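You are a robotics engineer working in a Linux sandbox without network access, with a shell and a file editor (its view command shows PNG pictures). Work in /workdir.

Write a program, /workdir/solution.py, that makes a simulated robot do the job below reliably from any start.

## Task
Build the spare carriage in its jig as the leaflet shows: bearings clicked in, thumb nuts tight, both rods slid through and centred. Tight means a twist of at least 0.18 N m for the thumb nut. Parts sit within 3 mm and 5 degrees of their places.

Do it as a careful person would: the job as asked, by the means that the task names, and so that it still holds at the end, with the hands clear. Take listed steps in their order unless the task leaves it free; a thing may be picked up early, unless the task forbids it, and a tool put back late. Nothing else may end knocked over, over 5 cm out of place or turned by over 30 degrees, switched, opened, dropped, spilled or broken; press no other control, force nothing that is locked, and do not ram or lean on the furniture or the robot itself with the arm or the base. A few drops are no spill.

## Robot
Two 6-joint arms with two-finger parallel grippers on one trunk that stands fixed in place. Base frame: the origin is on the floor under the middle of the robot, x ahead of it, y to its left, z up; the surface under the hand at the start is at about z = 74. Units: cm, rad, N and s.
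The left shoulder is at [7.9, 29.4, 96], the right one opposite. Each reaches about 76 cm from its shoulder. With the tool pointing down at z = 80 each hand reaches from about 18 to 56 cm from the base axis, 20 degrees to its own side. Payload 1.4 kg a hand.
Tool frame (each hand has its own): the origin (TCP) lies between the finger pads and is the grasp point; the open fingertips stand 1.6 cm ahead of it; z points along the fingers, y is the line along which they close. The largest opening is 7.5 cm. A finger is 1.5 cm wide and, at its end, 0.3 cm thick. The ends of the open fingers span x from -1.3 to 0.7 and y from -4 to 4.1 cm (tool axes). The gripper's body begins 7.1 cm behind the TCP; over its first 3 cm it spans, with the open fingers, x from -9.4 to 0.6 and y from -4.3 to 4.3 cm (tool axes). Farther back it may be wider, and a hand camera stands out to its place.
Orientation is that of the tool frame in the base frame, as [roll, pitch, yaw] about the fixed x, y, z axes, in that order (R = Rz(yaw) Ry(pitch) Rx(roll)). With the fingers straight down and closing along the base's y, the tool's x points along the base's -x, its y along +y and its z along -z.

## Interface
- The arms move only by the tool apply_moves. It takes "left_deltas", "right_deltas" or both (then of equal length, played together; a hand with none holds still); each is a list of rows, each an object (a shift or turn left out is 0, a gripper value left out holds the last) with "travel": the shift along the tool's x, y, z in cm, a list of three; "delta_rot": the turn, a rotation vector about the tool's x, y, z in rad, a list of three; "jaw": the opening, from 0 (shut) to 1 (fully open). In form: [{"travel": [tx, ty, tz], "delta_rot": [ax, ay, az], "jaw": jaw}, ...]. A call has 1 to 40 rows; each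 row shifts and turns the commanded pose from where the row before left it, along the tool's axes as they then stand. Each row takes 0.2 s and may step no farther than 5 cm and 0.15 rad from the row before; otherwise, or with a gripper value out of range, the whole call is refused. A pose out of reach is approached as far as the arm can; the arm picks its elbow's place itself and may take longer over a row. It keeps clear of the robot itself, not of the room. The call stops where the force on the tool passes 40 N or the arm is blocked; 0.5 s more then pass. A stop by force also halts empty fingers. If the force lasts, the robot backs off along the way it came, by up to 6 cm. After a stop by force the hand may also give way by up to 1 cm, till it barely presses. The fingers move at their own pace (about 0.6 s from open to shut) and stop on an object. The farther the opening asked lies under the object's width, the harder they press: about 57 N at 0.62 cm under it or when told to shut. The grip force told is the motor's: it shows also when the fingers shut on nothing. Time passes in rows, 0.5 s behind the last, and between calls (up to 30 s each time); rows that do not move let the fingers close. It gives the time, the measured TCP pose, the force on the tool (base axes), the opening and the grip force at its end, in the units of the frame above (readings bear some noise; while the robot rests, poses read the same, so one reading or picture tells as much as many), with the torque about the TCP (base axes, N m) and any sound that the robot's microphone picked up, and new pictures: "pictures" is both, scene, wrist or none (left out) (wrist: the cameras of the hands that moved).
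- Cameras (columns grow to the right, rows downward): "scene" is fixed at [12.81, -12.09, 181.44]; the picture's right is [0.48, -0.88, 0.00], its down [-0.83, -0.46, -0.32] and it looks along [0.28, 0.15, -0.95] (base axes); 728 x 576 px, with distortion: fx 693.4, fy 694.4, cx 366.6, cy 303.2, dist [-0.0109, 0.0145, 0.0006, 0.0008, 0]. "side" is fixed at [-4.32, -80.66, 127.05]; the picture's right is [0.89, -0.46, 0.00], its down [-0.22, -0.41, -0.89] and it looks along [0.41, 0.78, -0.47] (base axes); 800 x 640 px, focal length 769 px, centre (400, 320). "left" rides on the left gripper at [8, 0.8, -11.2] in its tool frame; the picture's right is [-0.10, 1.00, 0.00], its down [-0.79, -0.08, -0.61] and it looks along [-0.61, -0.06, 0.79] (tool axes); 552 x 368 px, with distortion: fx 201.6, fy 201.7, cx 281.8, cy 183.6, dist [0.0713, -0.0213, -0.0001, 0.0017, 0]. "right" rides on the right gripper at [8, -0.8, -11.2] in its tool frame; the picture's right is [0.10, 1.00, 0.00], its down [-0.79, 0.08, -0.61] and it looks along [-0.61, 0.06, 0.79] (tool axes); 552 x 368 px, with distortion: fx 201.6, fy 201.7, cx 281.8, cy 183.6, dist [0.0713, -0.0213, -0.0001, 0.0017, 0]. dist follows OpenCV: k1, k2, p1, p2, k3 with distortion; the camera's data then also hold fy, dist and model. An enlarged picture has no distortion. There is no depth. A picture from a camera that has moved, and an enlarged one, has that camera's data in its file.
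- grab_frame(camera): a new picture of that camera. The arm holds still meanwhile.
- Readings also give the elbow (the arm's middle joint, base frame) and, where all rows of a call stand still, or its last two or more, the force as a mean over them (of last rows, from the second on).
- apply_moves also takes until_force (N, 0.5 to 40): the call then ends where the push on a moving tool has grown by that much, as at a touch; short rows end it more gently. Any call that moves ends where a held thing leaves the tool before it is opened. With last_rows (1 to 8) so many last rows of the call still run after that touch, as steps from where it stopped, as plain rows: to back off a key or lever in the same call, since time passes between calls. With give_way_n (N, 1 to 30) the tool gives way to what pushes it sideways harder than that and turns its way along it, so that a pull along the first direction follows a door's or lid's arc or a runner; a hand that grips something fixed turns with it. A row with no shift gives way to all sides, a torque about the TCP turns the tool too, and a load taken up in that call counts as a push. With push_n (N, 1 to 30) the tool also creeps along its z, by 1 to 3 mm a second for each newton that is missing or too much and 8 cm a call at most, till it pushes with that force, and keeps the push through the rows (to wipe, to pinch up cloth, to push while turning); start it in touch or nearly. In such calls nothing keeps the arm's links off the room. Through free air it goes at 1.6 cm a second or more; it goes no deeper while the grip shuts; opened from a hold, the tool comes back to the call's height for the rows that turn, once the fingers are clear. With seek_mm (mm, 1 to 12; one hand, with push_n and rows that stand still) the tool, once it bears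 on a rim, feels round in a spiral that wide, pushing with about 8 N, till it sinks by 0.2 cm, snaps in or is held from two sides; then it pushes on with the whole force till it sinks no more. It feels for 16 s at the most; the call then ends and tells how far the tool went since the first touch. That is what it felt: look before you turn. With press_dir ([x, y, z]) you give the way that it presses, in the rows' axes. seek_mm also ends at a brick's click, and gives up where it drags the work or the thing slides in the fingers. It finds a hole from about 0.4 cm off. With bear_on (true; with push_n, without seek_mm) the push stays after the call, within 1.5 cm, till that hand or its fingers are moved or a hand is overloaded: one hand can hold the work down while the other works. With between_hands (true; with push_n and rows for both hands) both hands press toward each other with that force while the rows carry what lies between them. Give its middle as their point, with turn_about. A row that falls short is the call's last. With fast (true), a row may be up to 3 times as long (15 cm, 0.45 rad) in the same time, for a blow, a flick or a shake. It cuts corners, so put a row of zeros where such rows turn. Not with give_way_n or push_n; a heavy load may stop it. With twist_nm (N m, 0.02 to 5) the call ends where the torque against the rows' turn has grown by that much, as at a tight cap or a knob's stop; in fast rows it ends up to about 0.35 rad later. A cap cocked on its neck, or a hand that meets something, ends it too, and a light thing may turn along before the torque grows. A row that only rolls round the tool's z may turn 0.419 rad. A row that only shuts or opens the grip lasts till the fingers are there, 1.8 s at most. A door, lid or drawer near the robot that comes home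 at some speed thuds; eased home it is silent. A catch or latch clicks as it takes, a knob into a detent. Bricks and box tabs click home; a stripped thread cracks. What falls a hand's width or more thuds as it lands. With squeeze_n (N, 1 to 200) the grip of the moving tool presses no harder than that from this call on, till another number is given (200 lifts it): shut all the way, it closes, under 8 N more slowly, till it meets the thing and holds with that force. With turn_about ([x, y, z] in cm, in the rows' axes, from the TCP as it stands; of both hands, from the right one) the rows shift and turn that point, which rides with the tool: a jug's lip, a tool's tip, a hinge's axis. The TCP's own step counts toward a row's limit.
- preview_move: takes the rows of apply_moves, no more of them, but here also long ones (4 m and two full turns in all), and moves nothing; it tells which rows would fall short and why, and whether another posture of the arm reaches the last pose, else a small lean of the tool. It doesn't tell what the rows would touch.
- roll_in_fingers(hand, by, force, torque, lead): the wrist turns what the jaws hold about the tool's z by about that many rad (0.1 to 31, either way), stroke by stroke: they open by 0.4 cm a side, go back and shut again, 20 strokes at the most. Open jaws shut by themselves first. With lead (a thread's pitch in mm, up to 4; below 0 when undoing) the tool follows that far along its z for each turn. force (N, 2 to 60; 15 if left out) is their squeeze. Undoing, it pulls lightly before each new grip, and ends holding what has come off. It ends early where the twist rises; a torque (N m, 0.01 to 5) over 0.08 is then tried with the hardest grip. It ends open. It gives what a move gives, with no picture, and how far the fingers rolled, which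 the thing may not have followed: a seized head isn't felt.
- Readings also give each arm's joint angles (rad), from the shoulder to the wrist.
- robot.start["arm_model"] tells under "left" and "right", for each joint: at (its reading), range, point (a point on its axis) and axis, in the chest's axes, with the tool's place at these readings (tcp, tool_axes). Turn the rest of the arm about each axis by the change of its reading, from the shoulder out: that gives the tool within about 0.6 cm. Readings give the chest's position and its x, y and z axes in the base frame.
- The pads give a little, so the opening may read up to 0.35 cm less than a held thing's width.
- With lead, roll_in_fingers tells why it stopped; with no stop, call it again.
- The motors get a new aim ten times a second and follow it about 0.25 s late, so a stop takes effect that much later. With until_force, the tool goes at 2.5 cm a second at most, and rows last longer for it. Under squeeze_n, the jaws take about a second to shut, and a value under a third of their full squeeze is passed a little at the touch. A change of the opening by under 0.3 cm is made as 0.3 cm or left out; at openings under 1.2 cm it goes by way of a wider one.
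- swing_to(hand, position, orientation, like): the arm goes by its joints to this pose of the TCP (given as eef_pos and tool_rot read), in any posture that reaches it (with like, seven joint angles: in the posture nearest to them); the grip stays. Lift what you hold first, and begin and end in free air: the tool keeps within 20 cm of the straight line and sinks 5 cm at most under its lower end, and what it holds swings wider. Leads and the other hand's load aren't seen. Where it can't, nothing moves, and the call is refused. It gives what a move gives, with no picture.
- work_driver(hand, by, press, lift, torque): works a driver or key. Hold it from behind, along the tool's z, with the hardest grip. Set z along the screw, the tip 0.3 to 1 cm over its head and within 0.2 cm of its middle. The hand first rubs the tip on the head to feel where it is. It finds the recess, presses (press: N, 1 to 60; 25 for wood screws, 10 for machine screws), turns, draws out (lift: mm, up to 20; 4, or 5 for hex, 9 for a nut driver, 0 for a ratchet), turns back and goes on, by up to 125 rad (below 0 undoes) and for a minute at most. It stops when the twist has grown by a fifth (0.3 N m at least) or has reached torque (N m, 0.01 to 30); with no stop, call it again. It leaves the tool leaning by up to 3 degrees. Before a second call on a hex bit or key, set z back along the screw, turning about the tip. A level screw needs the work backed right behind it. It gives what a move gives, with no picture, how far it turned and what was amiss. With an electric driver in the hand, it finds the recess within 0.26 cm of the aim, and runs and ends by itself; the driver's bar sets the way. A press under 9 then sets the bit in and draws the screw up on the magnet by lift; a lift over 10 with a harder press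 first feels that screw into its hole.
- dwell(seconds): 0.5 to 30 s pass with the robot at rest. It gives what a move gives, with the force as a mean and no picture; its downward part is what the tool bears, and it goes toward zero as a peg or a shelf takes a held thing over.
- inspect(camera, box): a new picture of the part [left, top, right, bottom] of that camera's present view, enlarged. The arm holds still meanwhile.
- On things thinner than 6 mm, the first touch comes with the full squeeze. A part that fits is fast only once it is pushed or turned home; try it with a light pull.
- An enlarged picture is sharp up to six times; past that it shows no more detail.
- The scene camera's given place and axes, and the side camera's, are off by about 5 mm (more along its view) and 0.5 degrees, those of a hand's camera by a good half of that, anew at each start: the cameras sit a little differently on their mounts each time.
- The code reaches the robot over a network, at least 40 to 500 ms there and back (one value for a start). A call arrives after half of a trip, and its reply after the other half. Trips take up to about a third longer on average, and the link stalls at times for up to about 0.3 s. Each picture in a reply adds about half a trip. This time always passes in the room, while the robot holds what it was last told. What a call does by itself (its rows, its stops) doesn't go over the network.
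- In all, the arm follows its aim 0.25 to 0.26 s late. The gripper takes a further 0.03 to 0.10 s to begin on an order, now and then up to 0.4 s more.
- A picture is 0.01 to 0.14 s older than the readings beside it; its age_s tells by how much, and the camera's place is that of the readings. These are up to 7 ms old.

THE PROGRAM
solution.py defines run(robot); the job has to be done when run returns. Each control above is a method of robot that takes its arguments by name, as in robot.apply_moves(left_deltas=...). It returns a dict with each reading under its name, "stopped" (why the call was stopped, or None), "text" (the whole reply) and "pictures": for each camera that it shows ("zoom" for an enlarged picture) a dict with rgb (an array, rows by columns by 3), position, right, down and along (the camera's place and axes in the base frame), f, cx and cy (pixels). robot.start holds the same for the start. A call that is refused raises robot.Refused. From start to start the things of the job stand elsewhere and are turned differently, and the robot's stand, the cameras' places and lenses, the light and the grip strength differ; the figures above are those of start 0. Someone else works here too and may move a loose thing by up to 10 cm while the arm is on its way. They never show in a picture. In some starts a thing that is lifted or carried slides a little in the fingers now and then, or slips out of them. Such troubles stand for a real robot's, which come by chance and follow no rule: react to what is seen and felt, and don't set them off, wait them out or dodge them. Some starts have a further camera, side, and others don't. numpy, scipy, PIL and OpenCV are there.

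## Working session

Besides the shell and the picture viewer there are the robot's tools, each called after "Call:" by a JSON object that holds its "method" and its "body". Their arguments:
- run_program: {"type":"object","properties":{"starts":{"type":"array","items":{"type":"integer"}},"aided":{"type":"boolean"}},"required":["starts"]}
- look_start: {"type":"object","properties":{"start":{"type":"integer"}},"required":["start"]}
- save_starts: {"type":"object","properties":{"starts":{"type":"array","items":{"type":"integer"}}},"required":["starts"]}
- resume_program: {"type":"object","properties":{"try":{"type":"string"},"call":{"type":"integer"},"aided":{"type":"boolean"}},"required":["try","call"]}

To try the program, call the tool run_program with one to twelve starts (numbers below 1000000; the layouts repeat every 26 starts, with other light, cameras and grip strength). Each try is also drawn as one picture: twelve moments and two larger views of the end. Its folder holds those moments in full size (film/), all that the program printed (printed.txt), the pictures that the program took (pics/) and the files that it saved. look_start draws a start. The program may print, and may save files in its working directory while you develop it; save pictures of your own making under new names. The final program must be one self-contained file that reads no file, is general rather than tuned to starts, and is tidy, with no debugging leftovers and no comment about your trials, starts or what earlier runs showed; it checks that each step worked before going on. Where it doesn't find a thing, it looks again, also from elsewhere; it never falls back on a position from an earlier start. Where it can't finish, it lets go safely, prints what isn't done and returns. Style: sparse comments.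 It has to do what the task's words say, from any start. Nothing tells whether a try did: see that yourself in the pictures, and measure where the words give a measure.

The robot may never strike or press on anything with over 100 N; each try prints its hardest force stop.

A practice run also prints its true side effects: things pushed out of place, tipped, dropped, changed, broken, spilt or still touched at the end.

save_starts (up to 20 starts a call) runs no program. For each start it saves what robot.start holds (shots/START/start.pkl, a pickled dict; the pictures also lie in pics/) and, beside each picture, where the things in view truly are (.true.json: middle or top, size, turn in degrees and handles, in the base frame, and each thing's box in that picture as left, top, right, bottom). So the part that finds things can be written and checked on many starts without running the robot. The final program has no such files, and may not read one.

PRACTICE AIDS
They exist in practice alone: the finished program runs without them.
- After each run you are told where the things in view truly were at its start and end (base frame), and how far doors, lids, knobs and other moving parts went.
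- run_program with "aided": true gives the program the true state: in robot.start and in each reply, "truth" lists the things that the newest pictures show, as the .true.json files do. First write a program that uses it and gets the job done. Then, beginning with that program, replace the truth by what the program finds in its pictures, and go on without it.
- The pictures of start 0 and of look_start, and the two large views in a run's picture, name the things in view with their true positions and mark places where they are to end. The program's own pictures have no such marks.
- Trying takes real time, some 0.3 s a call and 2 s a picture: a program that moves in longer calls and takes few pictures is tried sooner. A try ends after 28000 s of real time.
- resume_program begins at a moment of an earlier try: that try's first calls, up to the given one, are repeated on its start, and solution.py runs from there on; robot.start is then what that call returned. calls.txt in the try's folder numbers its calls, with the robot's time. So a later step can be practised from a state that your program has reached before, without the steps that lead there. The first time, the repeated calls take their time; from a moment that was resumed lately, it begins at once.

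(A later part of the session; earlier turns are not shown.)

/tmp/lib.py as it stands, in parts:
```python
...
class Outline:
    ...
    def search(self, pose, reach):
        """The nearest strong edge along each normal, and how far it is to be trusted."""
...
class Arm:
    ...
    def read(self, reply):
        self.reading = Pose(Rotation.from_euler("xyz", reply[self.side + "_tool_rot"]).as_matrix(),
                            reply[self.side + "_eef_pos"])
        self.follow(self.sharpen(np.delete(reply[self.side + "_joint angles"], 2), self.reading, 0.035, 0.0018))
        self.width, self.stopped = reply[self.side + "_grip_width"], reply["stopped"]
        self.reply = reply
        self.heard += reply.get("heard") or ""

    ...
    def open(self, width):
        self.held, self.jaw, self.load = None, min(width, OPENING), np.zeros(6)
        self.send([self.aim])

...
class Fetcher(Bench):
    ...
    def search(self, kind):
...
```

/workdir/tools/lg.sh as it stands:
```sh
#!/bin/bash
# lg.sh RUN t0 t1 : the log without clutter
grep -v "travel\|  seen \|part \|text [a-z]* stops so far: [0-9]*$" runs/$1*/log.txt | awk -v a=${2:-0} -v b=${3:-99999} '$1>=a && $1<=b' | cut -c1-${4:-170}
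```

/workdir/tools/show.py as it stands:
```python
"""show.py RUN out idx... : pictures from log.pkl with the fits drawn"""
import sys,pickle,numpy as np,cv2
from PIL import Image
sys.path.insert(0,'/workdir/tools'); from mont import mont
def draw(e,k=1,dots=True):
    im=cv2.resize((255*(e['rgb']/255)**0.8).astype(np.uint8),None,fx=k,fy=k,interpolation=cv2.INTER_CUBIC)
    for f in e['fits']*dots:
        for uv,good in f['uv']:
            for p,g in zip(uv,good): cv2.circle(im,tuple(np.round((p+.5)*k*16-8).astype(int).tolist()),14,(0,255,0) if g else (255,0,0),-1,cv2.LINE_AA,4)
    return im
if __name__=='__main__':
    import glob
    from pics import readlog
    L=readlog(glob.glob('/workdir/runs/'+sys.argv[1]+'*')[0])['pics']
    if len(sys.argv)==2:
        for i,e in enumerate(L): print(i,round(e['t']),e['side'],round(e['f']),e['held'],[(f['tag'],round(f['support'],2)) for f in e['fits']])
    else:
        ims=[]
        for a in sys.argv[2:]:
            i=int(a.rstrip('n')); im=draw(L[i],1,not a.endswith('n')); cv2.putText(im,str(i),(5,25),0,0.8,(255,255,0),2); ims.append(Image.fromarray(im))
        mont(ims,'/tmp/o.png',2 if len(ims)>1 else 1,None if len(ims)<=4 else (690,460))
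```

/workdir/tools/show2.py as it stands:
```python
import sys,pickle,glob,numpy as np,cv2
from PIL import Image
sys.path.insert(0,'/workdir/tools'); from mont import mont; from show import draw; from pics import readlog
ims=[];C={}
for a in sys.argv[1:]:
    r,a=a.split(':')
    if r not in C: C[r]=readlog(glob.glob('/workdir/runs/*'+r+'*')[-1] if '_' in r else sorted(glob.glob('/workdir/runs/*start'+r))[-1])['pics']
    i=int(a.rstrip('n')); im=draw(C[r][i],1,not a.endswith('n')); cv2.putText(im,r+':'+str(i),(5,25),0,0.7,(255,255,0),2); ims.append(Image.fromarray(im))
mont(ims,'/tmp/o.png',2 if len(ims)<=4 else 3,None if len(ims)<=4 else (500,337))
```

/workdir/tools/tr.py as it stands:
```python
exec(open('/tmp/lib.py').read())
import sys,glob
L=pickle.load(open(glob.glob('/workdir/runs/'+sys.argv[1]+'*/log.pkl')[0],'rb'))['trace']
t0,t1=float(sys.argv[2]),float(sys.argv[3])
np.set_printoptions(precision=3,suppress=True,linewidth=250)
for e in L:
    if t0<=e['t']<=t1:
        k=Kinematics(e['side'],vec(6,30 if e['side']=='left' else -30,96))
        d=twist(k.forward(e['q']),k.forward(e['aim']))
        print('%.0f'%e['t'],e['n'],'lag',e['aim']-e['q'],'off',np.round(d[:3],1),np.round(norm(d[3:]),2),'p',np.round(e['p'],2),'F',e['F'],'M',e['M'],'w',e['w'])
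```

```bash
cd /workdir && t=$(grep "CHECKPOINT rod" runs/032_start11464/log.txt | head -1 | awk '{print $1}'); tools/lg.sh 032_start11464 $t 1480 215 | sed 's/spin [-0-9.]* //' | head -90
```

```text
  1214 c683 CHECKPOINT rod call 683
  1214 c683 plan rod [ 41.13 -38.82  76.  ] [0.26 0.97 0.  ] right margin 1.00 merit 2.63 z [ 0.15  0.55 -0.82] y [-0.97  0.26  0.  ]
  1218 c686 refit rod [0.7  0.68 0.63 0.38 0.5  0.38] 594 own 0.73 191 [ 0.31  0.31 -0.02 -0.11 -0.13 -0.19]
  1218 c686 plan rod [ 41.43 -38.51  76.  ] [0.26 0.97 0.  ] right margin 1.00 merit 2.65 z [ 0.15  0.55 -0.82] y [-0.97  0.26  0.  ]
  1222 c689 refit rod [0.53 0.54 0.49 0.58 0.42 0.32] 455 own 0.63 145 [-0.01 -0.1   0.13  0.17  0.18  0.2 ]
  1226 c691 at grip [-0.06  0.06  0.04]
  1227 c692 shut 0.67 of 0.80
  1229 c694 held rod 0.75 118 rear 0.00 51.47 tip moved [ 0.   -0.01  0.  ] w 0.67
  1229 c694 CHECKPOINT held call 694
  1232 c696 sight right doubt 0.08 sup 0.69 619 [ 0.04  0.11  0.15 -0.17 -0.62 -0.06]
  1232 c697 held rod 0.66 119 rear -0.04 74.68 tip moved [ 0.03 -0.04 -0.02] w 0.67
  1236 c701   tip [(np.float64(-0.12), 58, 9), (np.float64(0.12), 27, 8)]
  1236 c701 held rod 0.69 217 rear 0.04 57.60 tip moved [0.04 0.03 0.12] w 0.67
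  1236 c702 register [0.77] 448 [ 0.11 -0.12 -0.02 -0.07  0.07 -0.2 ]
  1236 c702 line up [ 0.17 -0.08  0.58] [ 0.2  -0.   -0.04]
  1238 c705   tip [(np.float64(0.08), 56, 9), (np.float64(0.68), 65, 8)]
  1238 c705 held rod 0.80 215 rear 0.00 62.42 tip moved [-0.04 -0.   -0.06] w 0.67
  1238 c706 register [0.8] 593 [-0.09  0.02  0.04  0.09  0.16 -0.19]
  1238 c706 line up [-0.16 -0.02 -0.08] [-0.22  0.   -0.03]
  1245 c711 lined 0 [ 0.11 -0.01  0.15]
  1247 c712   feel 0 0.08 -0.11 0.06 lead 0.15 [-8.1, -2.3, 0.9]
  1249 c713   feel 0 0.44 0.76 -0.01 lead 0.00 [-1.4, -0.9, -5.4]
  1252 c714   feel 0.10 1.58 0.19 0.06 lead 0.39 [0.5, 0.2, 2.1]
  1252 c715 register [0.79] 487 [ 0.08  0.16  0.09  0.33 -0.24  0.3 ]
  1254 c716 fed -12.74 to -12.60 force 0.0 [-0.04 -0.   -0.07] [0.009, -0.043, 0.007, -0.019, -0.024, 0.008] [9.7, -2.6, -3.5] [-0.15, 0.06, 0.04] 
  1256 c717 fed -12.16 to -11.40 force 0.0 [-0.04 -0.   -0.04] [0.024, -0.044, 0.008, -0.026, -0.027, 0.017] [7.2, -4.8, -2.1] [0.03, 0.09, 0.06] 
  1258 c718 fed -12.01 to -11.86 force 1.0 [-0.01 -0.   -0.02] [0.015, -0.045, 0.011, -0.021, -0.044, 0.005] [9.2, -3.1, -4.0] [-0.06, 0.04, 0.02] 
  1260 c719 fed -11.90 to -11.71 force 2.0 [ 0.   -0.   -0.01] [0.022, -0.042, 0.006, -0.017, -0.057, 0.007] [4.4, -4.0, -3.8] [-0.13, 0.1, -0.01] 
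  1262 c720 fed -11.69 to -11.60 force 3.0 [ 0.02 -0.    0.  ] [0.026, -0.041, 0.005, -0.015, -0.074, 0.007] [5.4, -4.0, -3.6] [-0.2, 0.11, -0.05] 
  1264 c721 fed -10.72 to -10.20 force 0.0 [-0.01 -0.    0.  ] [0.018, -0.047, 0.016, -0.032, -0.029, 0.015] [8.5, -3.5, -3.1] [-0.01, 0.07, 0.01] 
  1266 c722 fed -10.60 to -10.42 force 1.0 [ 0.05 -0.    0.02] [0.016, -0.047, 0.016, -0.028, -0.043, 0.013] [9.1, -2.9, -3.5] [-0.17, 0.1, 0.04] 
  1268 c723 fed -10.42 to -10.30 force 2.0 [ 0.04 -0.    0.04] [0.021, -0.043, 0.009, -0.022, -0.059, 0.01] [9.3, -3.4, -2.6] [-0.2, 0.14, -0.01] 
  1268 c724 register [0.81] 534 [ 0.01  0.06  0.01  0.04 -0.16  0.5 ]
  1270 c725 fed -9.83 to -9.20 force 0.0 [-0.09 -0.    0.01] [0.019, -0.04, 0.003, -0.024, -0.033, 0.014] [8.3, -3.3, -3.7] [-0.07, 0.09, 0.03] 
  1272 c726 fed -9.75 to -9.53 force 1.0 [-0.04 -0.    0.02] [0.016, -0.042, 0.008, -0.024, -0.048, 0.01] [8.1, -2.5, -3.4] [-0.11, 0.09, 0.0] 
  1274 c727 fed -9.55 to -9.45 force 2.0 [-0.02 -0.    0.04] [0.019, -0.044, 0.012, -0.028, -0.064, 0.011] [8.8, -3.5, -3.3] [-0.21, 0.04, 0.03] 
  1276 c728 fed -9.39 to -9.25 force 1.0 [-0.03 -0.    0.01] [0.014, -0.041, 0.003, -0.018, -0.048, 0.009] [10.1, -2.1, -3.0] [-0.16, 0.07, 0.04] 
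  1278 c729 fed -8.58 to -8.30 force 0.0 [-0.02 -0.    0.02] [0.012, -0.042, 0.007, -0.022, -0.033, 0.012] [9.5, -1.9, -2.7] [-0.14, 0.1, 0.02] 
  1278 c730 register [0.79] 553 [-0.05 -0.05 -0.02  0.15  0.23  0.28]
  1281 c731 fed -8.09 to -7.60 force 0.0 [-0.02 -0.    0.07] [0.016, -0.043, 0.014, -0.034, -0.045, 0.011] [7.9, -2.1, -3.7] [-0.13, 0.1, 0.04] 
  1283 c732 fed -8.03 to -7.79 force 1.0 [-0.   -0.    0.05] [0.018, -0.041, 0.01, -0.032, -0.063, 0.012] [9.5, -3.0, -3.6] [-0.16, 0.11, 0.0] 
  1285 c733 fed -7.98 to -7.73 force 2.0 [-0.02 -0.    0.04] [0.025, -0.036, -0.001, -0.023, -0.076, 0.011] [4.7, -3.0, -4.9] [-0.19, 0.0, -0.02] 
  1287 c734 fed -7.89 to -7.68 force 3.0 [-0.03 -0.    0.04] [0.032, 0.021, 0.007, -0.034, -0.086, 0.008] [6.0, -6.1, 3.3] [0.01, 0.11, 0.02] 
  1289 c735 fed -7.83 to -7.59 force 4.0 [-0.03  0.    0.04] [0.039, 0.022, -0.025, -0.033, -0.1, 0.009] [-10.7, -6.2, 1.7] [-0.09, -0.14, 0.08] 
  1291 c736 fed -7.47 to -7.53 force 5.0 [ 0.01 -0.    0.07] [0.039, 0.02, -0.02, -0.038, -0.092, 0.0] [-3.3, -6.5, 1.6] [-0.08, 0.09, -0.02] 
  1293 c737 fed -7.38 to -7.17 force 1.0 [ 0.03 -0.    0.07] [0.021, 0.02, -0.018, -0.032, -0.032, 0.01] [-9.7, -2.6, 0.8] [0.07, -0.03, 0.05] 
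  1295 c738 fed -7.13 to -7.08 force 2.0 [-0.05 -0.    0.09] [0.023, 0.023, -0.023, 0.02, -0.044, 0.005] [-5.5, -3.0, 0.2] [0.0, -0.01, 0.07] 
  1297 c739 fed -7.12 to -6.83 force 1.0 [ 0.01 -0.    0.09] [0.023, 0.022, -0.02, -0.032, -0.06, 0.013] [-6.7, -3.8, 2.7] [-0.11, 0.05, 0.2] 
  1299 c740 fed -7.11 to -6.82 force 2.0 [ 0.01 -0.    0.09] [0.028, 0.022, -0.007, -0.035, -0.075, 0.013] [-6.7, -4.7, 1.9] [-0.05, -0.02, 0.11] 
  1302 c741 fed -7.06 to -6.81 force 3.0 [-0.01 -0.    0.07] [0.033, 0.021, -0.007, -0.037, -0.09, 0.012] [-4.8, -5.3, 3.3] [-0.08, 0.04, 0.15] 
  1304 c742 fed -7.01 to -6.76 force 4.0 [ 0.01 -0.    0.09] [0.039, 0.021, -0.021, -0.04, -0.105, 0.012] [-7.2, -6.8, 2.3] [-0.18, 0.04, 0.16] 
  1306 c743 fed -6.88 to -6.71 force 5.0 [-0.04 -0.    0.1 ] [0.043, 0.018, -0.015, 0.0, -0.12, 0.013] [-10.2, -5.8, -0.8] [-0.2, -0.11, 0.0] 
  1308 c744 fed -6.73 to -6.58 force 6.0 [-0.05 -0.    0.1 ] [0.048, 0.023, -0.026, 0.008, -0.134, 0.011] [-6.9, -6.6, -0.2] [-0.27, 0.04, -0.01] 
  1310 c745    text right heard: pop
  1310 c745 fed -7.25 to -7.13 force 0.0 [ 0.01 -0.    0.05] [-0.006, 0.015, -0.009, 0.013, 0.01, -0.008] [-7.7, 1.5, -0.1] [0.03, -0.08, -0.07] pop
  1312 c746 fed -7.85 to -8.05 force 0.0 [0.02 0.01 0.37] [-0.006, 0.021, -0.012, 0.013, -0.022, -0.007] [-4.8, 1.9, 0.3] [-0.09, -0.01, -0.02] pop
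  1312 c747 register [0.76] 556 [ 0.01 -0.15 -0.02  0.04  0.1   0.12]
  1314 c748 fed -8.35 to -8.31 force 0.0 [ 0.05 -0.    0.27] [-0.006, 0.029, -0.024, 0.026, 0.015, -0.007] [-10.2, 1.6, -0.2] [0.08, -0.1, -0.02] pop
  1316 c749 fed -9.01 to -8.90 force 0.0 [ 0.05 -0.    0.28] [-0.004, 0.027, -0.016, 0.018, -0.011, -0.009] [-7.9, 0.9, 1.3] [-0.06, -0.08, -0.03] pop
  1318 c750 fed -9.77 to -9.80 force 0.0 [ 0.03 -0.    0.17] [-0.006, 0.029, -0.019, 0.02, -0.005, -0.005] [-8.8, 1.9, 1.5] [-0.08, -0.13, -0.04] pop
  1320 c751 fed -10.69 to -10.80 force 0.0 [0.01 0.   0.19] [-0.008, 0.03, -0.019, 0.021, -0.009, -0.009] [-9.8, 1.6, 0.8] [-0.04, -0.08, -0.05] pop
  1322 c752 fed -11.95 to -12.00 force 0.0 [-0.02  0.    0.14] [-0.007, 0.028, -0.017, 0.017, 0.023, -0.01] [-11.3, 2.4, 1.4] [0.14, -0.05, -0.05] pop
  1324 c753 fed -13.08 to -13.20 force 0.0 [ 0.04 -0.    0.21] [-0.009, 0.025, -0.008, 0.008, 0.023, -0.009] [-11.1, 2.0, 1.4] [0.13, -0.07, 0.01] pop
  1333 c758 stage [ 51.56 -28.68  75.71] [ 0.97  0.26 -0.02]
  1345 c763 click right 25.00 55.04
  1349 c765 sight right doubt 0.03 sup 0.81 567 [ 0.05  0.01  0.    0.13  0.18 -0.01]
  1357 c771 press 6  [-0.06 -0.03 -0.12] [0.0, 0.2, 7.6] [-0.    0.06  0.03  0.01 -0.    0.  ]
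  1358 c772 press 14  [0.03 0.03 0.09] [-3.2, 0.2, 16.6] [-0.01  0.11  0.06  0.03 -0.    0.  ]
  1360 c773 press 16  [0.01 0.05 0.14] [-4.4, -0.8, 19.6] [-0.01  0.12  0.06  0.03 -0.    0.  ]
  1361 c774 press 18  [0.03 0.06 0.18] [-3.1, 0.8, 21.7] [-0.01  0.13  0.07  0.03 -0.01  0.  ]
  1362 c775 press 20  [0.03 0.06 0.23] [-4.5, -0.2, 23.5] [-0.01  0.14  0.07  0.03 -0.01  0.  ]
  1364 c776 press 22  [0.21 0.16 0.44] [-1.8, 2.1, 25.3] [-0.01  0.16  0.07  0.04 -0.01  0.01]
  1365 c777 press 24  [0.26 0.18 0.63] [-4.5, -0.1, 27.7] [-0.01  0.16  0.08  0.04 -0.01  0.01]
  1367 c778 press 26  [0.39 0.26 1.02] [-5.6, 0.3, 28.5] [-0.02  0.17  0.09  0.03 -0.01  0.01]
  1370 c780 click right 10.00 52.21
  1373 c783 sight right doubt 0.04 sup 0.79 855 [-0.05  0.02  0.05  0.43  0.13 -0.06]
  1380 c788 press 6  [0.38 0.06 1.1 ] [-0.8, -1.0, 4.8] [-0.    0.05  0.02  0.02 -0.    0.  ]
  1383 c791 seen at bearing [0.54 0.34] 83 [-0.    0.08  0.14  5.71 -0.11  1.53]
  1383 c791 click right 30.00 55.04
  1387 c793 sight right doubt 0.03 sup 0.85 503 [ 0.03 -0.02 -0.04 -0.01 -0.26  0.2 ]
  1392 c796 press 6  [ 0.12  0.08 -0.08] [1.7, 1.1, 9.6] [ 0.    0.06  0.03  0.04 -0.   -0.  ]
  1393 c797 press 14  [0.2  0.12 0.11] [-1.9, -0.6, 16.4] [ 0.    0.11  0.06  0.07  0.   -0.  ]
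  1395 c798 press 16  [0.26 0.09 0.19] [-3.5, -1.1, 18.8] [ 0.    0.12  0.06  0.08  0.   -0.  ]
  1396 c799 press 18  [0.25 0.09 0.23] [-1.1, -1.1, 22.0] [ 0.    0.13  0.07  0.08  0.01 -0.  ]
  1398 c800 press 20  [0.46 0.12 0.44] [-0.6, -1.9, 24.1] [ 0.    0.14  0.07  0.09  0.01 -0.  ]
  1399 c801 press 22  [0.51 0.12 0.48] [-3.2, -2.0, 25.4] [ 0.    0.15  0.08  0.09  0.01 -0.  ]
  1400 c802 press 24  [0.64 0.18 0.9 ] [-2.7, -2.1, 26.1] [ 0.    0.16  0.09  0.1   0.01 -0.  ]
  1402 c803 press 26  [0.73 0.2  1.12] [-5.2, -3.3, 28.8] [ 0.    0.17  0.09  0.1   0.01 -0.  ]
  1405 c805 click right 35.00 52.21
  1409 c808 sight right doubt 0.03 sup 0.76 669 [-0.1   0.02 -0.02  0.34 -0.78 -0.06]
```

```bash
cd /workdir && python3 tools/show.py 032_start11440 | awk '($2>1520 && $2<1615) || ($2>1760 && $2<1796)' | cut -c1-120; tools/lg.sh 032_start11440 1526 1614 170 | grep -v " fed \|sight\|  end \|tip\|register" | head -30; python3 tools/show.py 032_start11464 | awk '($2>1250 && $2<1470)' | cut -c1-100
```

```text
169 1536 right 571 None []
170 1536 right 449 None [('refit', 0.77)]
171 1542 right 397 None [('refit', 0.74)]
172 1556 right 433 rod [('held', 0.61)]
173 1570 right 566 None []
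174 1570 right 446 None [('refit', 0.62)]
175 1575 right 563 None []
176 1575 right 449 None [('refit', 0.76)]
177 1580 right 397 None [('refit', 0.76)]
178 1591 right 430 rod [('held', 0.58)]
179 1604 right 839 rod [('sight', 0.71)]
180 1604 right 378 rod [('held', 0.68)]
181 1611 right 1214 rod [('held', 0.55), ('reg', 0.87)]
182 1611 right 381 rod [('held', 0.55)]
183 1611 right 1120 rod [('reg', 0.87)]
210 1766 right 574 None []
211 1766 right 447 None [('refit', 0.53)]
212 1771 right 400 None [('refit', 0.49)]
213 1790 right 568 None []
214 1790 right 446 None [('refit', 0.38)]
215 1794 right 568 None []
216 1794 right 444 None [('refit', 0.51)]
  1526 c682 CHECKPOINT rod call 682
  1526 c682 plan rod [ 39.13 -32.93  76.  ] [-0.26  0.97  0.  ] right margin 1.00 merit 2.75 z [ 0.15 -0.55 -0.82] y [0.97 0.26 0.  ]
  1536 c686 refit rod [0.77 0.76 0.77 0.77 0.35 0.42] 607 own 0.68 192 [ 0.18 -0.07 -0.04 -0.08 -0.15  0.17]
  1536 c686 plan rod [ 39.3 -33.   76. ] [-0.26  0.97  0.  ] right margin 1.00 merit 2.75 z [ 0.15 -0.55 -0.82] y [0.97 0.26 0.  ]
  1542 c689 refit rod [0.74 0.73 0.36 0.45 0.39 0.29] 498 own 0.74 155 [-0.04  0.06  0.03 -0.34 -0.14  0.01]
  1552 c695 at grip [-0.12  0.01 -0.09]
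  1554 c696 shut 0.67 of 0.80
  1556 c698 CHECKPOINT held call 698
  1561 c700    text right stopped in row 6 (right hand): the held thing left the tool; the commanded pose is now the measured one
  1561 c701 SETBACK the rod slipped out
  1568 c704 plan rod [ 38.7  -32.97  76.  ] [ 0.28 -0.96 -0.  ] right margin 1.00 merit 2.75 z [ 0.16 -0.55 -0.82] y [0.96 0.28 0.  ]
  1570 c707 refit rod [0.62 0.61 0.62 0.61 0.25 0.28] 608 own 0.30 199 [ 0.02  0.01 -0.07 -0.1  -0.37  0.03]
  1570 c707 plan rod [ 35.02 -34.09  76.  ] [-0.26  0.97  0.  ] right margin 1.00 merit 2.75 z [ 0.15 -0.55 -0.82] y [0.97 0.26 0.  ]
  1575 c710 refit rod [0.73 0.74 0.73 0.73 0.33 0.76] 407 own 0.75 188 [ 0.15 -0.36 -0.1   0.4  -0.12 -0.01]
  1575 c710 plan rod [ 35.17 -34.45  76.  ] [-0.26  0.97  0.  ] right margin 1.00 merit 2.76 z [ 0.15 -0.55 -0.82] y [0.97 0.26 0.  ]
  1580 c713 refit rod [0.75 0.75 0.76 0.73 0.35 0.27] 316 own 0.77 142 [-0.07 -0.12  0.04  0.17 -0.02  0.  ]
  1586 c716 at grip [-0.1  -0.04 -0.17]
  1589 c718 shut 0.67 of 0.80
  1591 c720 CHECKPOINT held call 720
  1611 c729 line up [ 0.34 -0.14  0.58] [-0.69  0.01 -0.05]
185 1252 right 1012 rod [('reg', 0.79)]
186 1268 right 908 rod [('reg', 0.81)]
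187 1278 right 841 rod [('reg', 0.79)]
188 1312 right 823 rod [('reg', 0.76)]
189 1349 right 257 None [('sight', 0.81)]
190 1373 right 323 None [('sight', 0.79)]
191 1383 right 1214 None [('seated', 0.54)]
192 1387 right 211 None [('sight', 0.85)]
193 1409 right 268 None [('sight', 0.76)]
194 1420 right 1216 None [('seated', 0.4)]
195 1420 right 444 None [('glimpse', 0.61)]
196 1429 left 420 None []
197 1429 left 425 None []
198 1432 left 420 None []
199 1432 left 425 None []
200 1436 left 420 None []
201 1436 left 425 None []
202 1444 right 420 None []
203 1444 right 425 None []
204 1448 right 420 None []
205 1448 right 425 None []
206 1451 right 420 None []
207 1451 right 425 None []
208 1460 left 420 None []
209 1460 left 425 None []
210 1465 left 420 None []
211 1465 left 425 None []
212 1469 left 420 None []
213 1469 left 425 None []
```

```bash
cd /workdir && python3 tools/show2.py 11440:171n 11440:172n 11440:174 11440:211 11440:212 11440:216 && cp /tmp/o.png /tmp/o1.png; python3 tools/show2.py 11464:185n 11464:186n 11464:187n 11464:188n 11464:191n 11464:194n; python3 tools/tr.py 032_start11440 1552 1568 | cut -c1-200;  python3 tools/tr.py 032_start11440 1776 1787 | cut -c1-200
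```

```text
1552 2 lag [ 0.01   0.024 -0.003 -0.005  0.    -0.016] off [-0.3  0.2 -0.7] 0.03 p [ 38.71 -30.55  76.75] F [-1.6, -2.3, 3.0] M [-0.02, -0.01, -0.04] w 2.64
1554 2 lag [ 0.009  0.022 -0.002 -0.006  0.001 -0.016] off [-0.3  0.2 -0.6] 0.03 p [ 38.69 -30.52  76.7 ] F [-3.5, -2.8, 3.4] M [0.1, -0.05, -0.04] w 0.67
1556 7 lag [ 0.003 -0.03  -0.023  0.016  0.001 -0.003] off [0.9 0.3 1.4] 0.04 p [ 38.48 -30.56  80.99] F [0.1, -1.2, -5.0] M [-0.01, -0.11, 0.02] w 0.67
1561 40 lag [-0.313  0.582 -1.006  0.635 -1.214 -3.16 ] off [13.  -0.1  1.7] 2.85 p [ 38.01 -30.81  83.69] F [0.0, -0.1, 0.1] M [-0.01, 0.01, 0.03] w 0.0
1778 2 lag [ 0.     0.02   0.014 -0.025 -0.001 -0.001] off [-0.4 -0.1 -0.8] 0.01 p [ 38.77 -30.58  76.63] F [0.6, -0.8, 4.4] M [0.04, 0.14, 0.04] w 0.7
1780 7 lag [ 0.002 -0.035 -0.018  0.021  0.001  0.001] off [0.7 0.2 1.4] 0.03 p [ 38.89 -30.56  80.95] F [-0.2, -0.2, -0.4] M [0.02, 0.02, 0.01] w 0.0
```

View /tmp/o1.png

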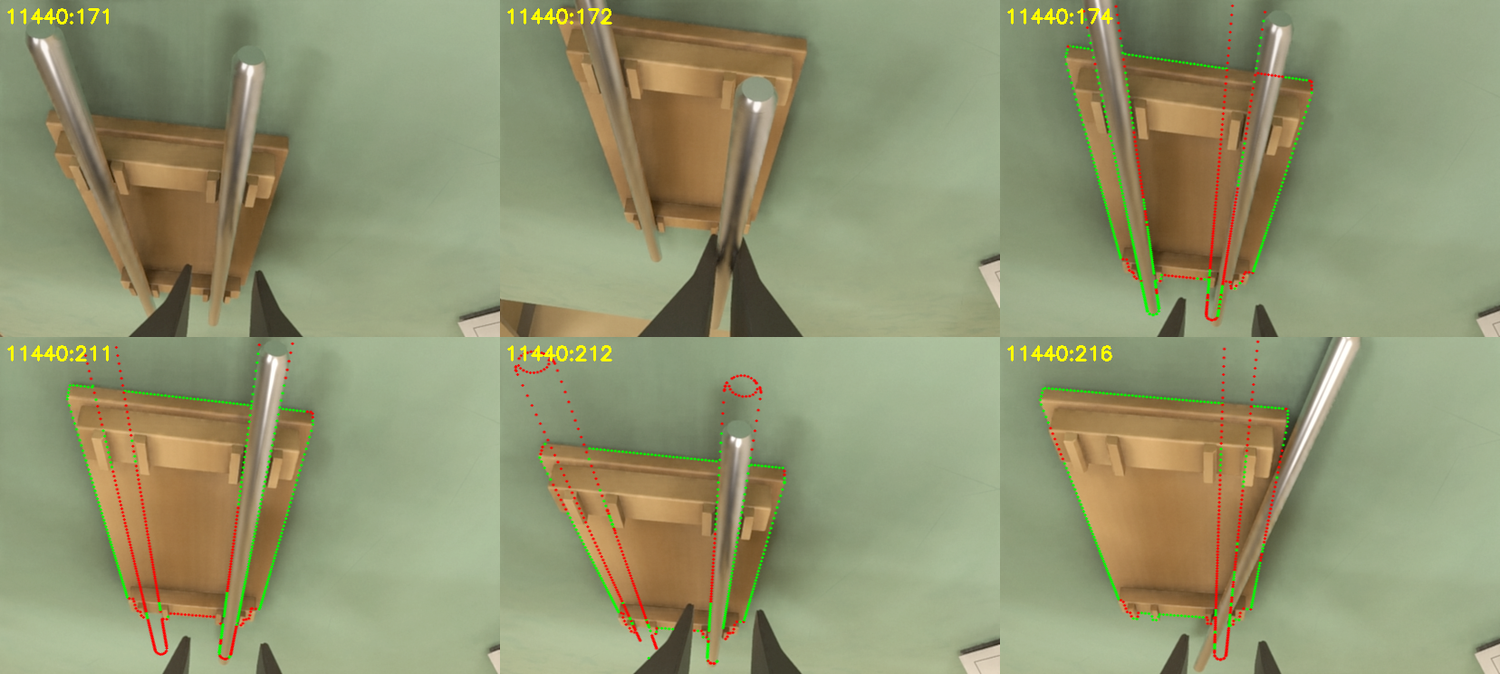

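View /tmp/o.png

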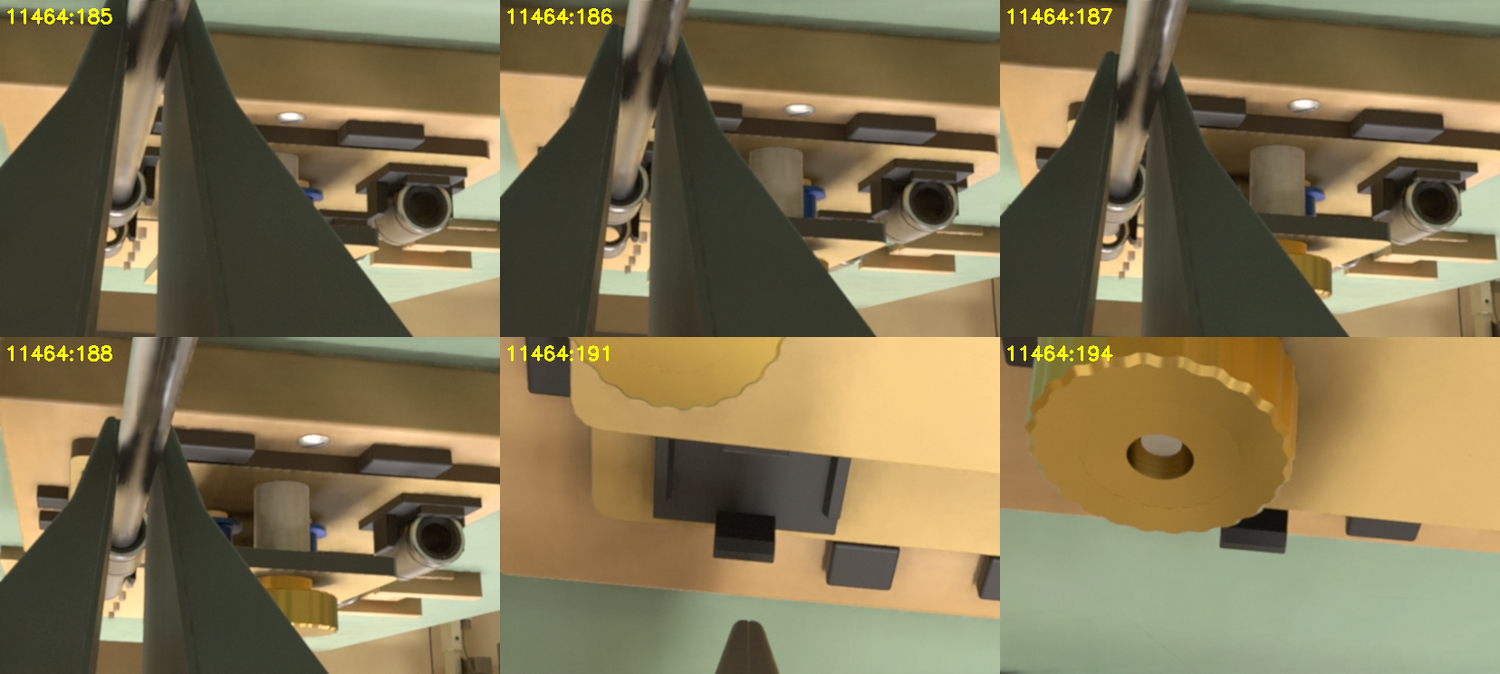

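```bash
cd /workdir && cat > /tmp/f3.py <<'EOF'
import glob,re
for d in sorted(glob.glob('runs/02[67]_*')+glob.glob('runs/03[012]_*')):
    L=[]
    for l in open(d+'/log.txt'):
        m=re.search(r'^ *(\d+) c\d+ fed (\S+) to (\S+) .*force (\S+)',l)
        if m: L.append((int(m[1]),float(m[2]),float(m[3]),float(m[4]),'pop' in l))
        elif 'CHECKPOINT' in l or 'shift' in l: L.append(None)
    for i,(a,b) in enumerate(zip(L,L[1:])):
        if a and b and -9<a[1]<-6 and a[2]>a[1]-0.2 and b[2]<a[1]-0.2 and a[3]>0:
            tail=[x for x in L[max(0,i-7):i+1] if x]
            print(d[-9:],a[0],' '.join('%.2f/%d'%(x[1],x[3]) for x in tail),'POP' if b[4] and not a[4] else 'pop' if a[4] else '')
print()
for d in sorted(glob.glob('runs/03[12]_*')):
    L=[(float(m[1]),float(m[2])) for m in re.finditer(r' fed (\S+) to \S+ .*force (\S+)',open(d+'/log.txt').read())]
    x=[a for a in L if -7.3<a[0]<-6.3 and a[1]>=3]
    if x: print(d[-9:],x)
EOF
python3 /tmp/f3.py; grep -n "^def find_rod" -A32 src/e_find.py; grep -n "^def rod_grips" -A16 src/f_plan.py; grep -n "ROD_REST\b.*=\|^ROD =\|^RESTS" -A3 src/c_models.py | head -30;  grep -n "^def hunt" -A16 src/*.py; grep -n "^def rod_end" -A24 src/*.py
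```

```text
start7289 1907 -8.46/0 -7.66/0 -7.38/1 -7.27/1 -7.20/2 -7.16/3 -7.11/4 -7.06/5 
start7289 1928 -8.44/0 -7.60/0 -7.25/1 -7.18/1 -7.10/2 -7.06/3 -6.98/4 -6.90/5 
start7289 1950 -7.96/0 -7.55/1 -7.25/1 -7.17/1 -7.11/2 -7.06/3 -6.98/4 -6.91/5 
start7289 1970 -7.28/0 -7.72/0 -7.38/1 -7.36/1 -7.32/2 -7.22/3 -7.18/4 -7.14/5 
start7291 2127 -9.34/0 -8.34/0 -7.66/0 -7.56/1 -7.43/2 -7.35/3 -7.28/4 -7.19/5 
start7291 2145 -8.42/0 -7.76/0 -7.53/1 -7.47/1 -7.41/2 -7.35/3 -7.25/4 -7.18/5 
start7291 2162 -7.66/0 -8.54/0 -7.55/0 -7.42/1 -7.36/2 -7.33/3 -7.31/4 -7.26/5 
start7291 2181 -8.51/0 -8.06/0 -7.47/1 -7.42/1 -7.38/2 -7.37/3 -7.28/4 -7.13/5 
start7291 2460 -8.06/3 -7.92/4 -7.85/5 -7.85/1 -7.84/2 -7.85/3 -7.84/4 -7.80/5 
start7291 2480 -9.24/0 -8.25/0 -7.94/0 -7.85/1 -7.77/2 -7.71/3 -7.69/4 -7.64/5 
start7291 2496 -8.12/0 -8.86/0 -7.75/0 -7.63/1 -7.57/2 -7.51/3 -7.44/4 -7.35/5 
start9378 1612 -7.77/0 -7.64/1 -7.34/2 -7.34/1 -7.27/2 -7.20/3 -7.14/4 -7.09/5 
start9378 1632 -8.19/0 -7.60/0 -7.29/1 -7.23/1 -7.17/2 -7.11/3 -7.03/4 -6.97/5 
start9378 1652 -7.95/0 -7.70/1 -7.35/1 -7.29/1 -7.24/2 -7.16/3 -7.11/4 -7.09/5 
start9378 1672 -8.23/0 -7.81/0 -7.44/1 -7.36/1 -7.24/2 -7.11/3 -7.05/4 -6.97/5 
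start9378 1730 -9.30/0 -8.29/0 -7.86/0 -7.67/1 -7.53/2 -7.42/3 -7.31/4 -7.20/5 
start9378 1750 -8.24/0 -7.68/0 -7.45/1 -7.38/1 -7.32/2 -7.26/3 -7.19/4 -7.18/5 
start9378 1770 -8.31/0 -7.82/0 -7.39/1 -7.32/1 -7.25/2 -7.21/3 -7.16/4 -7.10/5 
start9378 1788 -7.56/0 -8.20/0 -7.73/0 -7.53/1 -7.41/2 -7.33/3 -7.30/4 -7.22/5 
start9378 1845 -9.40/0 -8.22/0 -7.76/0 -7.72/1 -7.54/2 -7.48/3 -7.48/4 -7.44/5 
start9378 1868 -7.93/0 -7.64/1 -7.42/1 -7.40/1 -7.37/2 -7.32/3 -7.26/4 -7.20/5 
start9378 1886 -7.65/0 -8.23/0 -7.62/0 -7.54/1 -7.41/2 -7.36/3 -7.35/4 -7.33/5 
start9378 1904 -7.68/0 -7.98/0 -7.54/1 -7.48/1 -7.44/2 -7.38/3 -7.35/4 -7.29/5 
start9378 1960 -9.25/0 -8.35/0 -7.92/0 -7.85/1 -7.79/2 -7.76/3 -7.69/4 -7.61/5 pop
start9378 1980 -8.78/0 -8.41/0 -7.83/0 -7.78/1 -7.71/2 -7.66/3 -7.58/4 -7.54/5 pop
start9378 2001 -8.74/0 -8.27/0 -8.08/0 -8.06/1 -8.05/2 -7.99/3 -7.96/4 -7.93/5 pop
start9379 1601 -8.35/0 -7.71/0 -7.46/1 -7.44/1 -7.40/2 -7.36/3 -7.30/4 -7.28/5 
tart10408 1402 -7.68/0 -7.42/1 -7.36/1 -7.33/2 -7.29/3 -7.24/4 -7.17/5 -7.10/6 
tart10408 1422 -7.71/0 -7.39/1 -7.28/1 -7.23/2 -7.16/3 -7.10/4 -7.06/5 -7.01/6 
tart11464 1308 -7.38/1 -7.13/2 -7.12/1 -7.11/2 -7.06/3 -7.01/4 -6.88/5 -6.73/6 POP
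tart11464 1753 -7.32/0 -7.11/1 -7.09/1 -7.05/2 -7.04/3 -7.00/4 -6.97/5 -6.95/6 
tart11464 2233 -8.54/3 -8.27/0 -8.27/1 -8.27/2 -8.22/3 -8.08/4 -7.97/5 -7.94/6 

tart10405 [(-6.63, 3.0)]
tart10408 [(-7.29, 3.0), (-7.24, 4.0), (-7.17, 5.0), (-7.1, 6.0), (-7.16, 3.0), (-7.1, 4.0), (-7.06, 5.0), (-7.01, 6.0)]
tart10410 [(-6.44, 3.0)]
tart10418 [(-7.13, 4.0)]
tart11451 [(-7.25, 3.0), (-7.14, 4.0), (-7.05, 5.0), (-7.23, 3.0)]
tart11454 [(-6.69, 3.0), (-6.75, 3.0)]
tart11456 [(-7.25, 3.0), (-7.2, 4.0)]
tart11464 [(-7.06, 3.0), (-7.01, 4.0), (-6.88, 5.0), (-6.73, 6.0), (-7.04, 3.0), (-7.0, 4.0), (-6.97, 5.0), (-6.95, 6.0), (-7.03, 3.0), (-7.0, 4.0), (-6.99, 5.0), (-7.09, 3.0), (-7.12, 4.0), (-6.99, 3.0), (-6.95, 4.0)]
123:def find_rod(pics, table, taken):
124-    """Searches for a long thin stripe on the table."""
125-    view, points = mosaic(pics, TABLE + 0.4)
126-    thin = cv2.morphologyEx(1 - view[..., 0], cv2.MORPH_TOPHAT, cv2.getStructuringElement(cv2.MORPH_ELLIPSE, (9, 9)))
127-    thin[covered(points, taken, 0.3) | (inset(table, points) < 0.5)] = 0
128-    merit, pose = match(2 * thin, points, lambda x, y: within(x, y, 0.4, 10), lambda x, y: within(x, y, 1.4, 11),
129-                        np.arange(-90, 90, 1.5) * RAD, 12)
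130-    return merit, pose @ Pose(ALONG)
131-
132-
133-def find_leaflet(pics):
134-    view, points = mosaic(pics, TABLE)
135-    return match(view[..., 2] - view[..., 0], points, lambda x, y: within(x - 0.6, y, 0.6, 21),
136-                 lambda x, y: within(x + 0.4, y, 1.6, 23), np.arange(-45, 45, 1.5) * RAD, 24)
137-
138-
139-def find_table(pics):
140-    """The outline of the table's top, as far as it was seen."""
141-    view, points = mosaic(pics, TABLE)
142-    green = cv2.morphologyEx((view[..., 0] > 0.5).astype(np.uint8), cv2.MORPH_OPEN, np.ones((5, 5)))
143-    labels, n = ndimage.label(green)
144-    large = np.flatnonzero(np.bincount(labels.ravel(), minlength=n + 1)[1:] > 1500) + 1
145-    hull = cv2.convexHull(points[np.isin(labels, large)][:, :2].astype(np.float32))
146-    return prism(cv2.approxPolyDP(hull, 0.4, True)[:, 0], TABLE - 1, TABLE, ANY)
147-
148-
149-def inset(table, points):
150-    """How far these points lie inside the table's outline."""
151-    return np.min(table.offsets[:-2] - points @ table.normals[:-2].T, -1)
152-
153-
154-def find_jig(pic):
155-    """Searches a picture for four dark clips on a yellow plate; gives the best fit."""
133:def rod_grips(rod, tilts=(25, 30, 35), lengths=(12.0, 13.5)):
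134-    """Grips that point along the rod, with so much of it standing out ahead."""
135-    for sign, tilt, lean, ahead in itertools.product((1, -1), tilts, range(-48, 49, 8), lengths):
136-        axis = sign * rod.pose.R[:, 2]
137-        R = rot(lean * RAD * axis) @ tool_axes(math.atan2(axis[1], axis[0]), tilt * RAD)
138-        depth = min(0.9, rod.pose.p[2] - TABLE - 0.12)
139-        tool = pinch(R, rod.pose.p + (10 - ahead) * axis, depth)
140-        tool = tool.moved(R[:, 1] * tool.inv()(rod.pose.p)[1])
141-        cost = 0.03 * (35 - tilt) + 0.004 * abs(lean) + 0.1 * (ahead - 12)
142-        grip = Grip(tool, Pose(about(R.T @ axis), tool.inv()(rod.pose.p)), 0.8, cost)
143-        grip.span, grip.key = 0.8, (tilt, ahead)
144-        yield grip
145-
146-
147-def nut_grip(centre, heading, tilt):
148-    return pinch(tool_axes(heading, tilt), centre, 0.2)
149-
77:ROD = Kind("rod", [cylinder(0.4, -9.9, 9.9, STEEL, n=16)]
78-           + [cylinder(0.4, 9.9 * s, 10 * s, STEEL, WHITE, n=16, top=0.31) for s in (1, -1)], 0.4, 10.0)
79-COVER = Kind("cover", [prism(oblong(0, 0, 2.5, 6.2, 0.5), -0.25, 0.25, DARK, GOLD)]
80-             + [disc(0.33, 0.25, DARK, y=y) for y in (4.8, -4.8)])
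--
87:ROD_REST = blocks("rod rest", WOOD, (0, 0, 4, 6, 0, 0.6), *[(0, y, 3.3, 0.6, 0.6, 1.6) for y in (5, -5)],
88-                  *[(x, y, 0.15, 0.6, 1.6, 2) for y in (5, -5) for x in (-2.8, -1.6, 1.6, 2.8)])
89-COVER_REST = blocks("cover rest", WOOD, (0, 0, 2.2, 4.5, 0, 0.5), *[(0, y, 2.9, 0.55, 0, 1.4) for y in (3.7, -3.7)])
90:RESTS = {COVER: 1.65, ROD: 2.0}      # heights at which these lie on their rests
91-PLATFORM = blocks("robot's platform", DARK, (0, 0, 16.3, 43.7, 0, 10.8))
92-LEAFLET = Kind("leaflet", [Solid(*[[(0, y, 0), (17, y, 25.5), (19, y, 0)] for y in (-21.3, 21.3)], WHITE)])
93-
src/b_vision.py:296:def hunt(pic, solids, pose, firmness, others, span):
src/b_vision.py-297-    """The best of the fits begun at this pose and up to span cm beside it, nearer and farther."""
src/b_vision.py-298-    scale = pic.f / norm(pose.p)
src/b_vision.py-299-    reaches = max(0.2 * scale, 6), max(0.08 * scale, 4), 3, 2.5
src/b_vision.py-300-    fits = [Fit([pic], solids, pose, firmness, others, reaches)]
src/b_vision.py-301-    for depth in (1, 0.95, 1.05, 0.9, 1.1):
src/b_vision.py-302-        if max(fit.support for fit in fits) < 0.88:
src/b_vision.py-303-            start = slide(pic, solids, Pose(pose.R, depth * pose.p), others, int(span * scale), full=18)
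src/b_vision.py-304-            fits.append(Fit([pic], solids, start, firmness, others, reaches[1:]))
src/b_vision.py-305-    return max(fits, key=lambda fit: fit.support * min(1, fit.count / 60) - 0.8 * abs(norm(fit.pose.p) / norm(pose.p) - 1))
src/e_find.py:178:def rod_end(pics, pose, others, end, span):
src/e_find.py-179-    """How far along the axis one end of a rod is seen from where it should be, and how clearly."""
src/e_find.py-180-    shifts, steps = np.arange(-span, span + 0.01, 0.04), vec(-1, 0, 1)
src/e_find.py-181-    score = -6 * np.abs(shifts) / span
src/e_find.py-182-    for pic in pics:
src/e_find.py-183-        def strength(outline, points):
src/e_find.py-184-            uv = pic.pixel(pose(points))
src/e_find.py-185-            return (ramp(outline.response(uv, steps, 1.0).max(1), 3, 14) - 0.4) * pic.inside(uv, 3)
src/e_find.py-186-
src/e_find.py-187-        sides = Outline(pic, [cylinder(0.4, end * (10 - span), end * (10 + span), STEEL, n=16)], pose, others)
src/e_find.py-188-        sides.keep(np.abs(end * sides.points[:, 2] - 10) < span - 0.01)
src/e_find.py-189-        if len(sides.points):
src/e_find.py-190-            score += (end * (sides.points[:, 2] - shifts[:, None]) < 10) @ strength(sides, sides.points)
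src/e_find.py-191-        rim = Outline(pic, ROD.solids, pose, others, 2.0, margin=-100)
src/e_find.py-192-        rim.keep(end * rim.points[:, 2] > 9.85)
src/e_find.py-193-        if len(rim.points):
src/e_find.py-194-            score += [np.sum(strength(rim, rim.points + s * UP) - strength(rim, rim.points * (0.4, 0.4, 1) + s * UP))
src/e_find.py-195-                      for s in shifts]
src/e_find.py-196-    shift = shifts[score.argmax()]
src/e_find.py-197-    return shift, score.max() - score[np.abs(shifts - shift) > 0.35].max()
src/e_find.py-198-
src/e_find.py-199-
src/e_find.py-200-def rod_tip(pic, pose):
src/e_find.py-201-    """The shift across the view that takes a held rod's far end to where it is seen, or None."""
src/e_find.py-202-    eye, tip, axis = pose.inv().p, pose(9.9 * UP), pose.R[:, 2]
```

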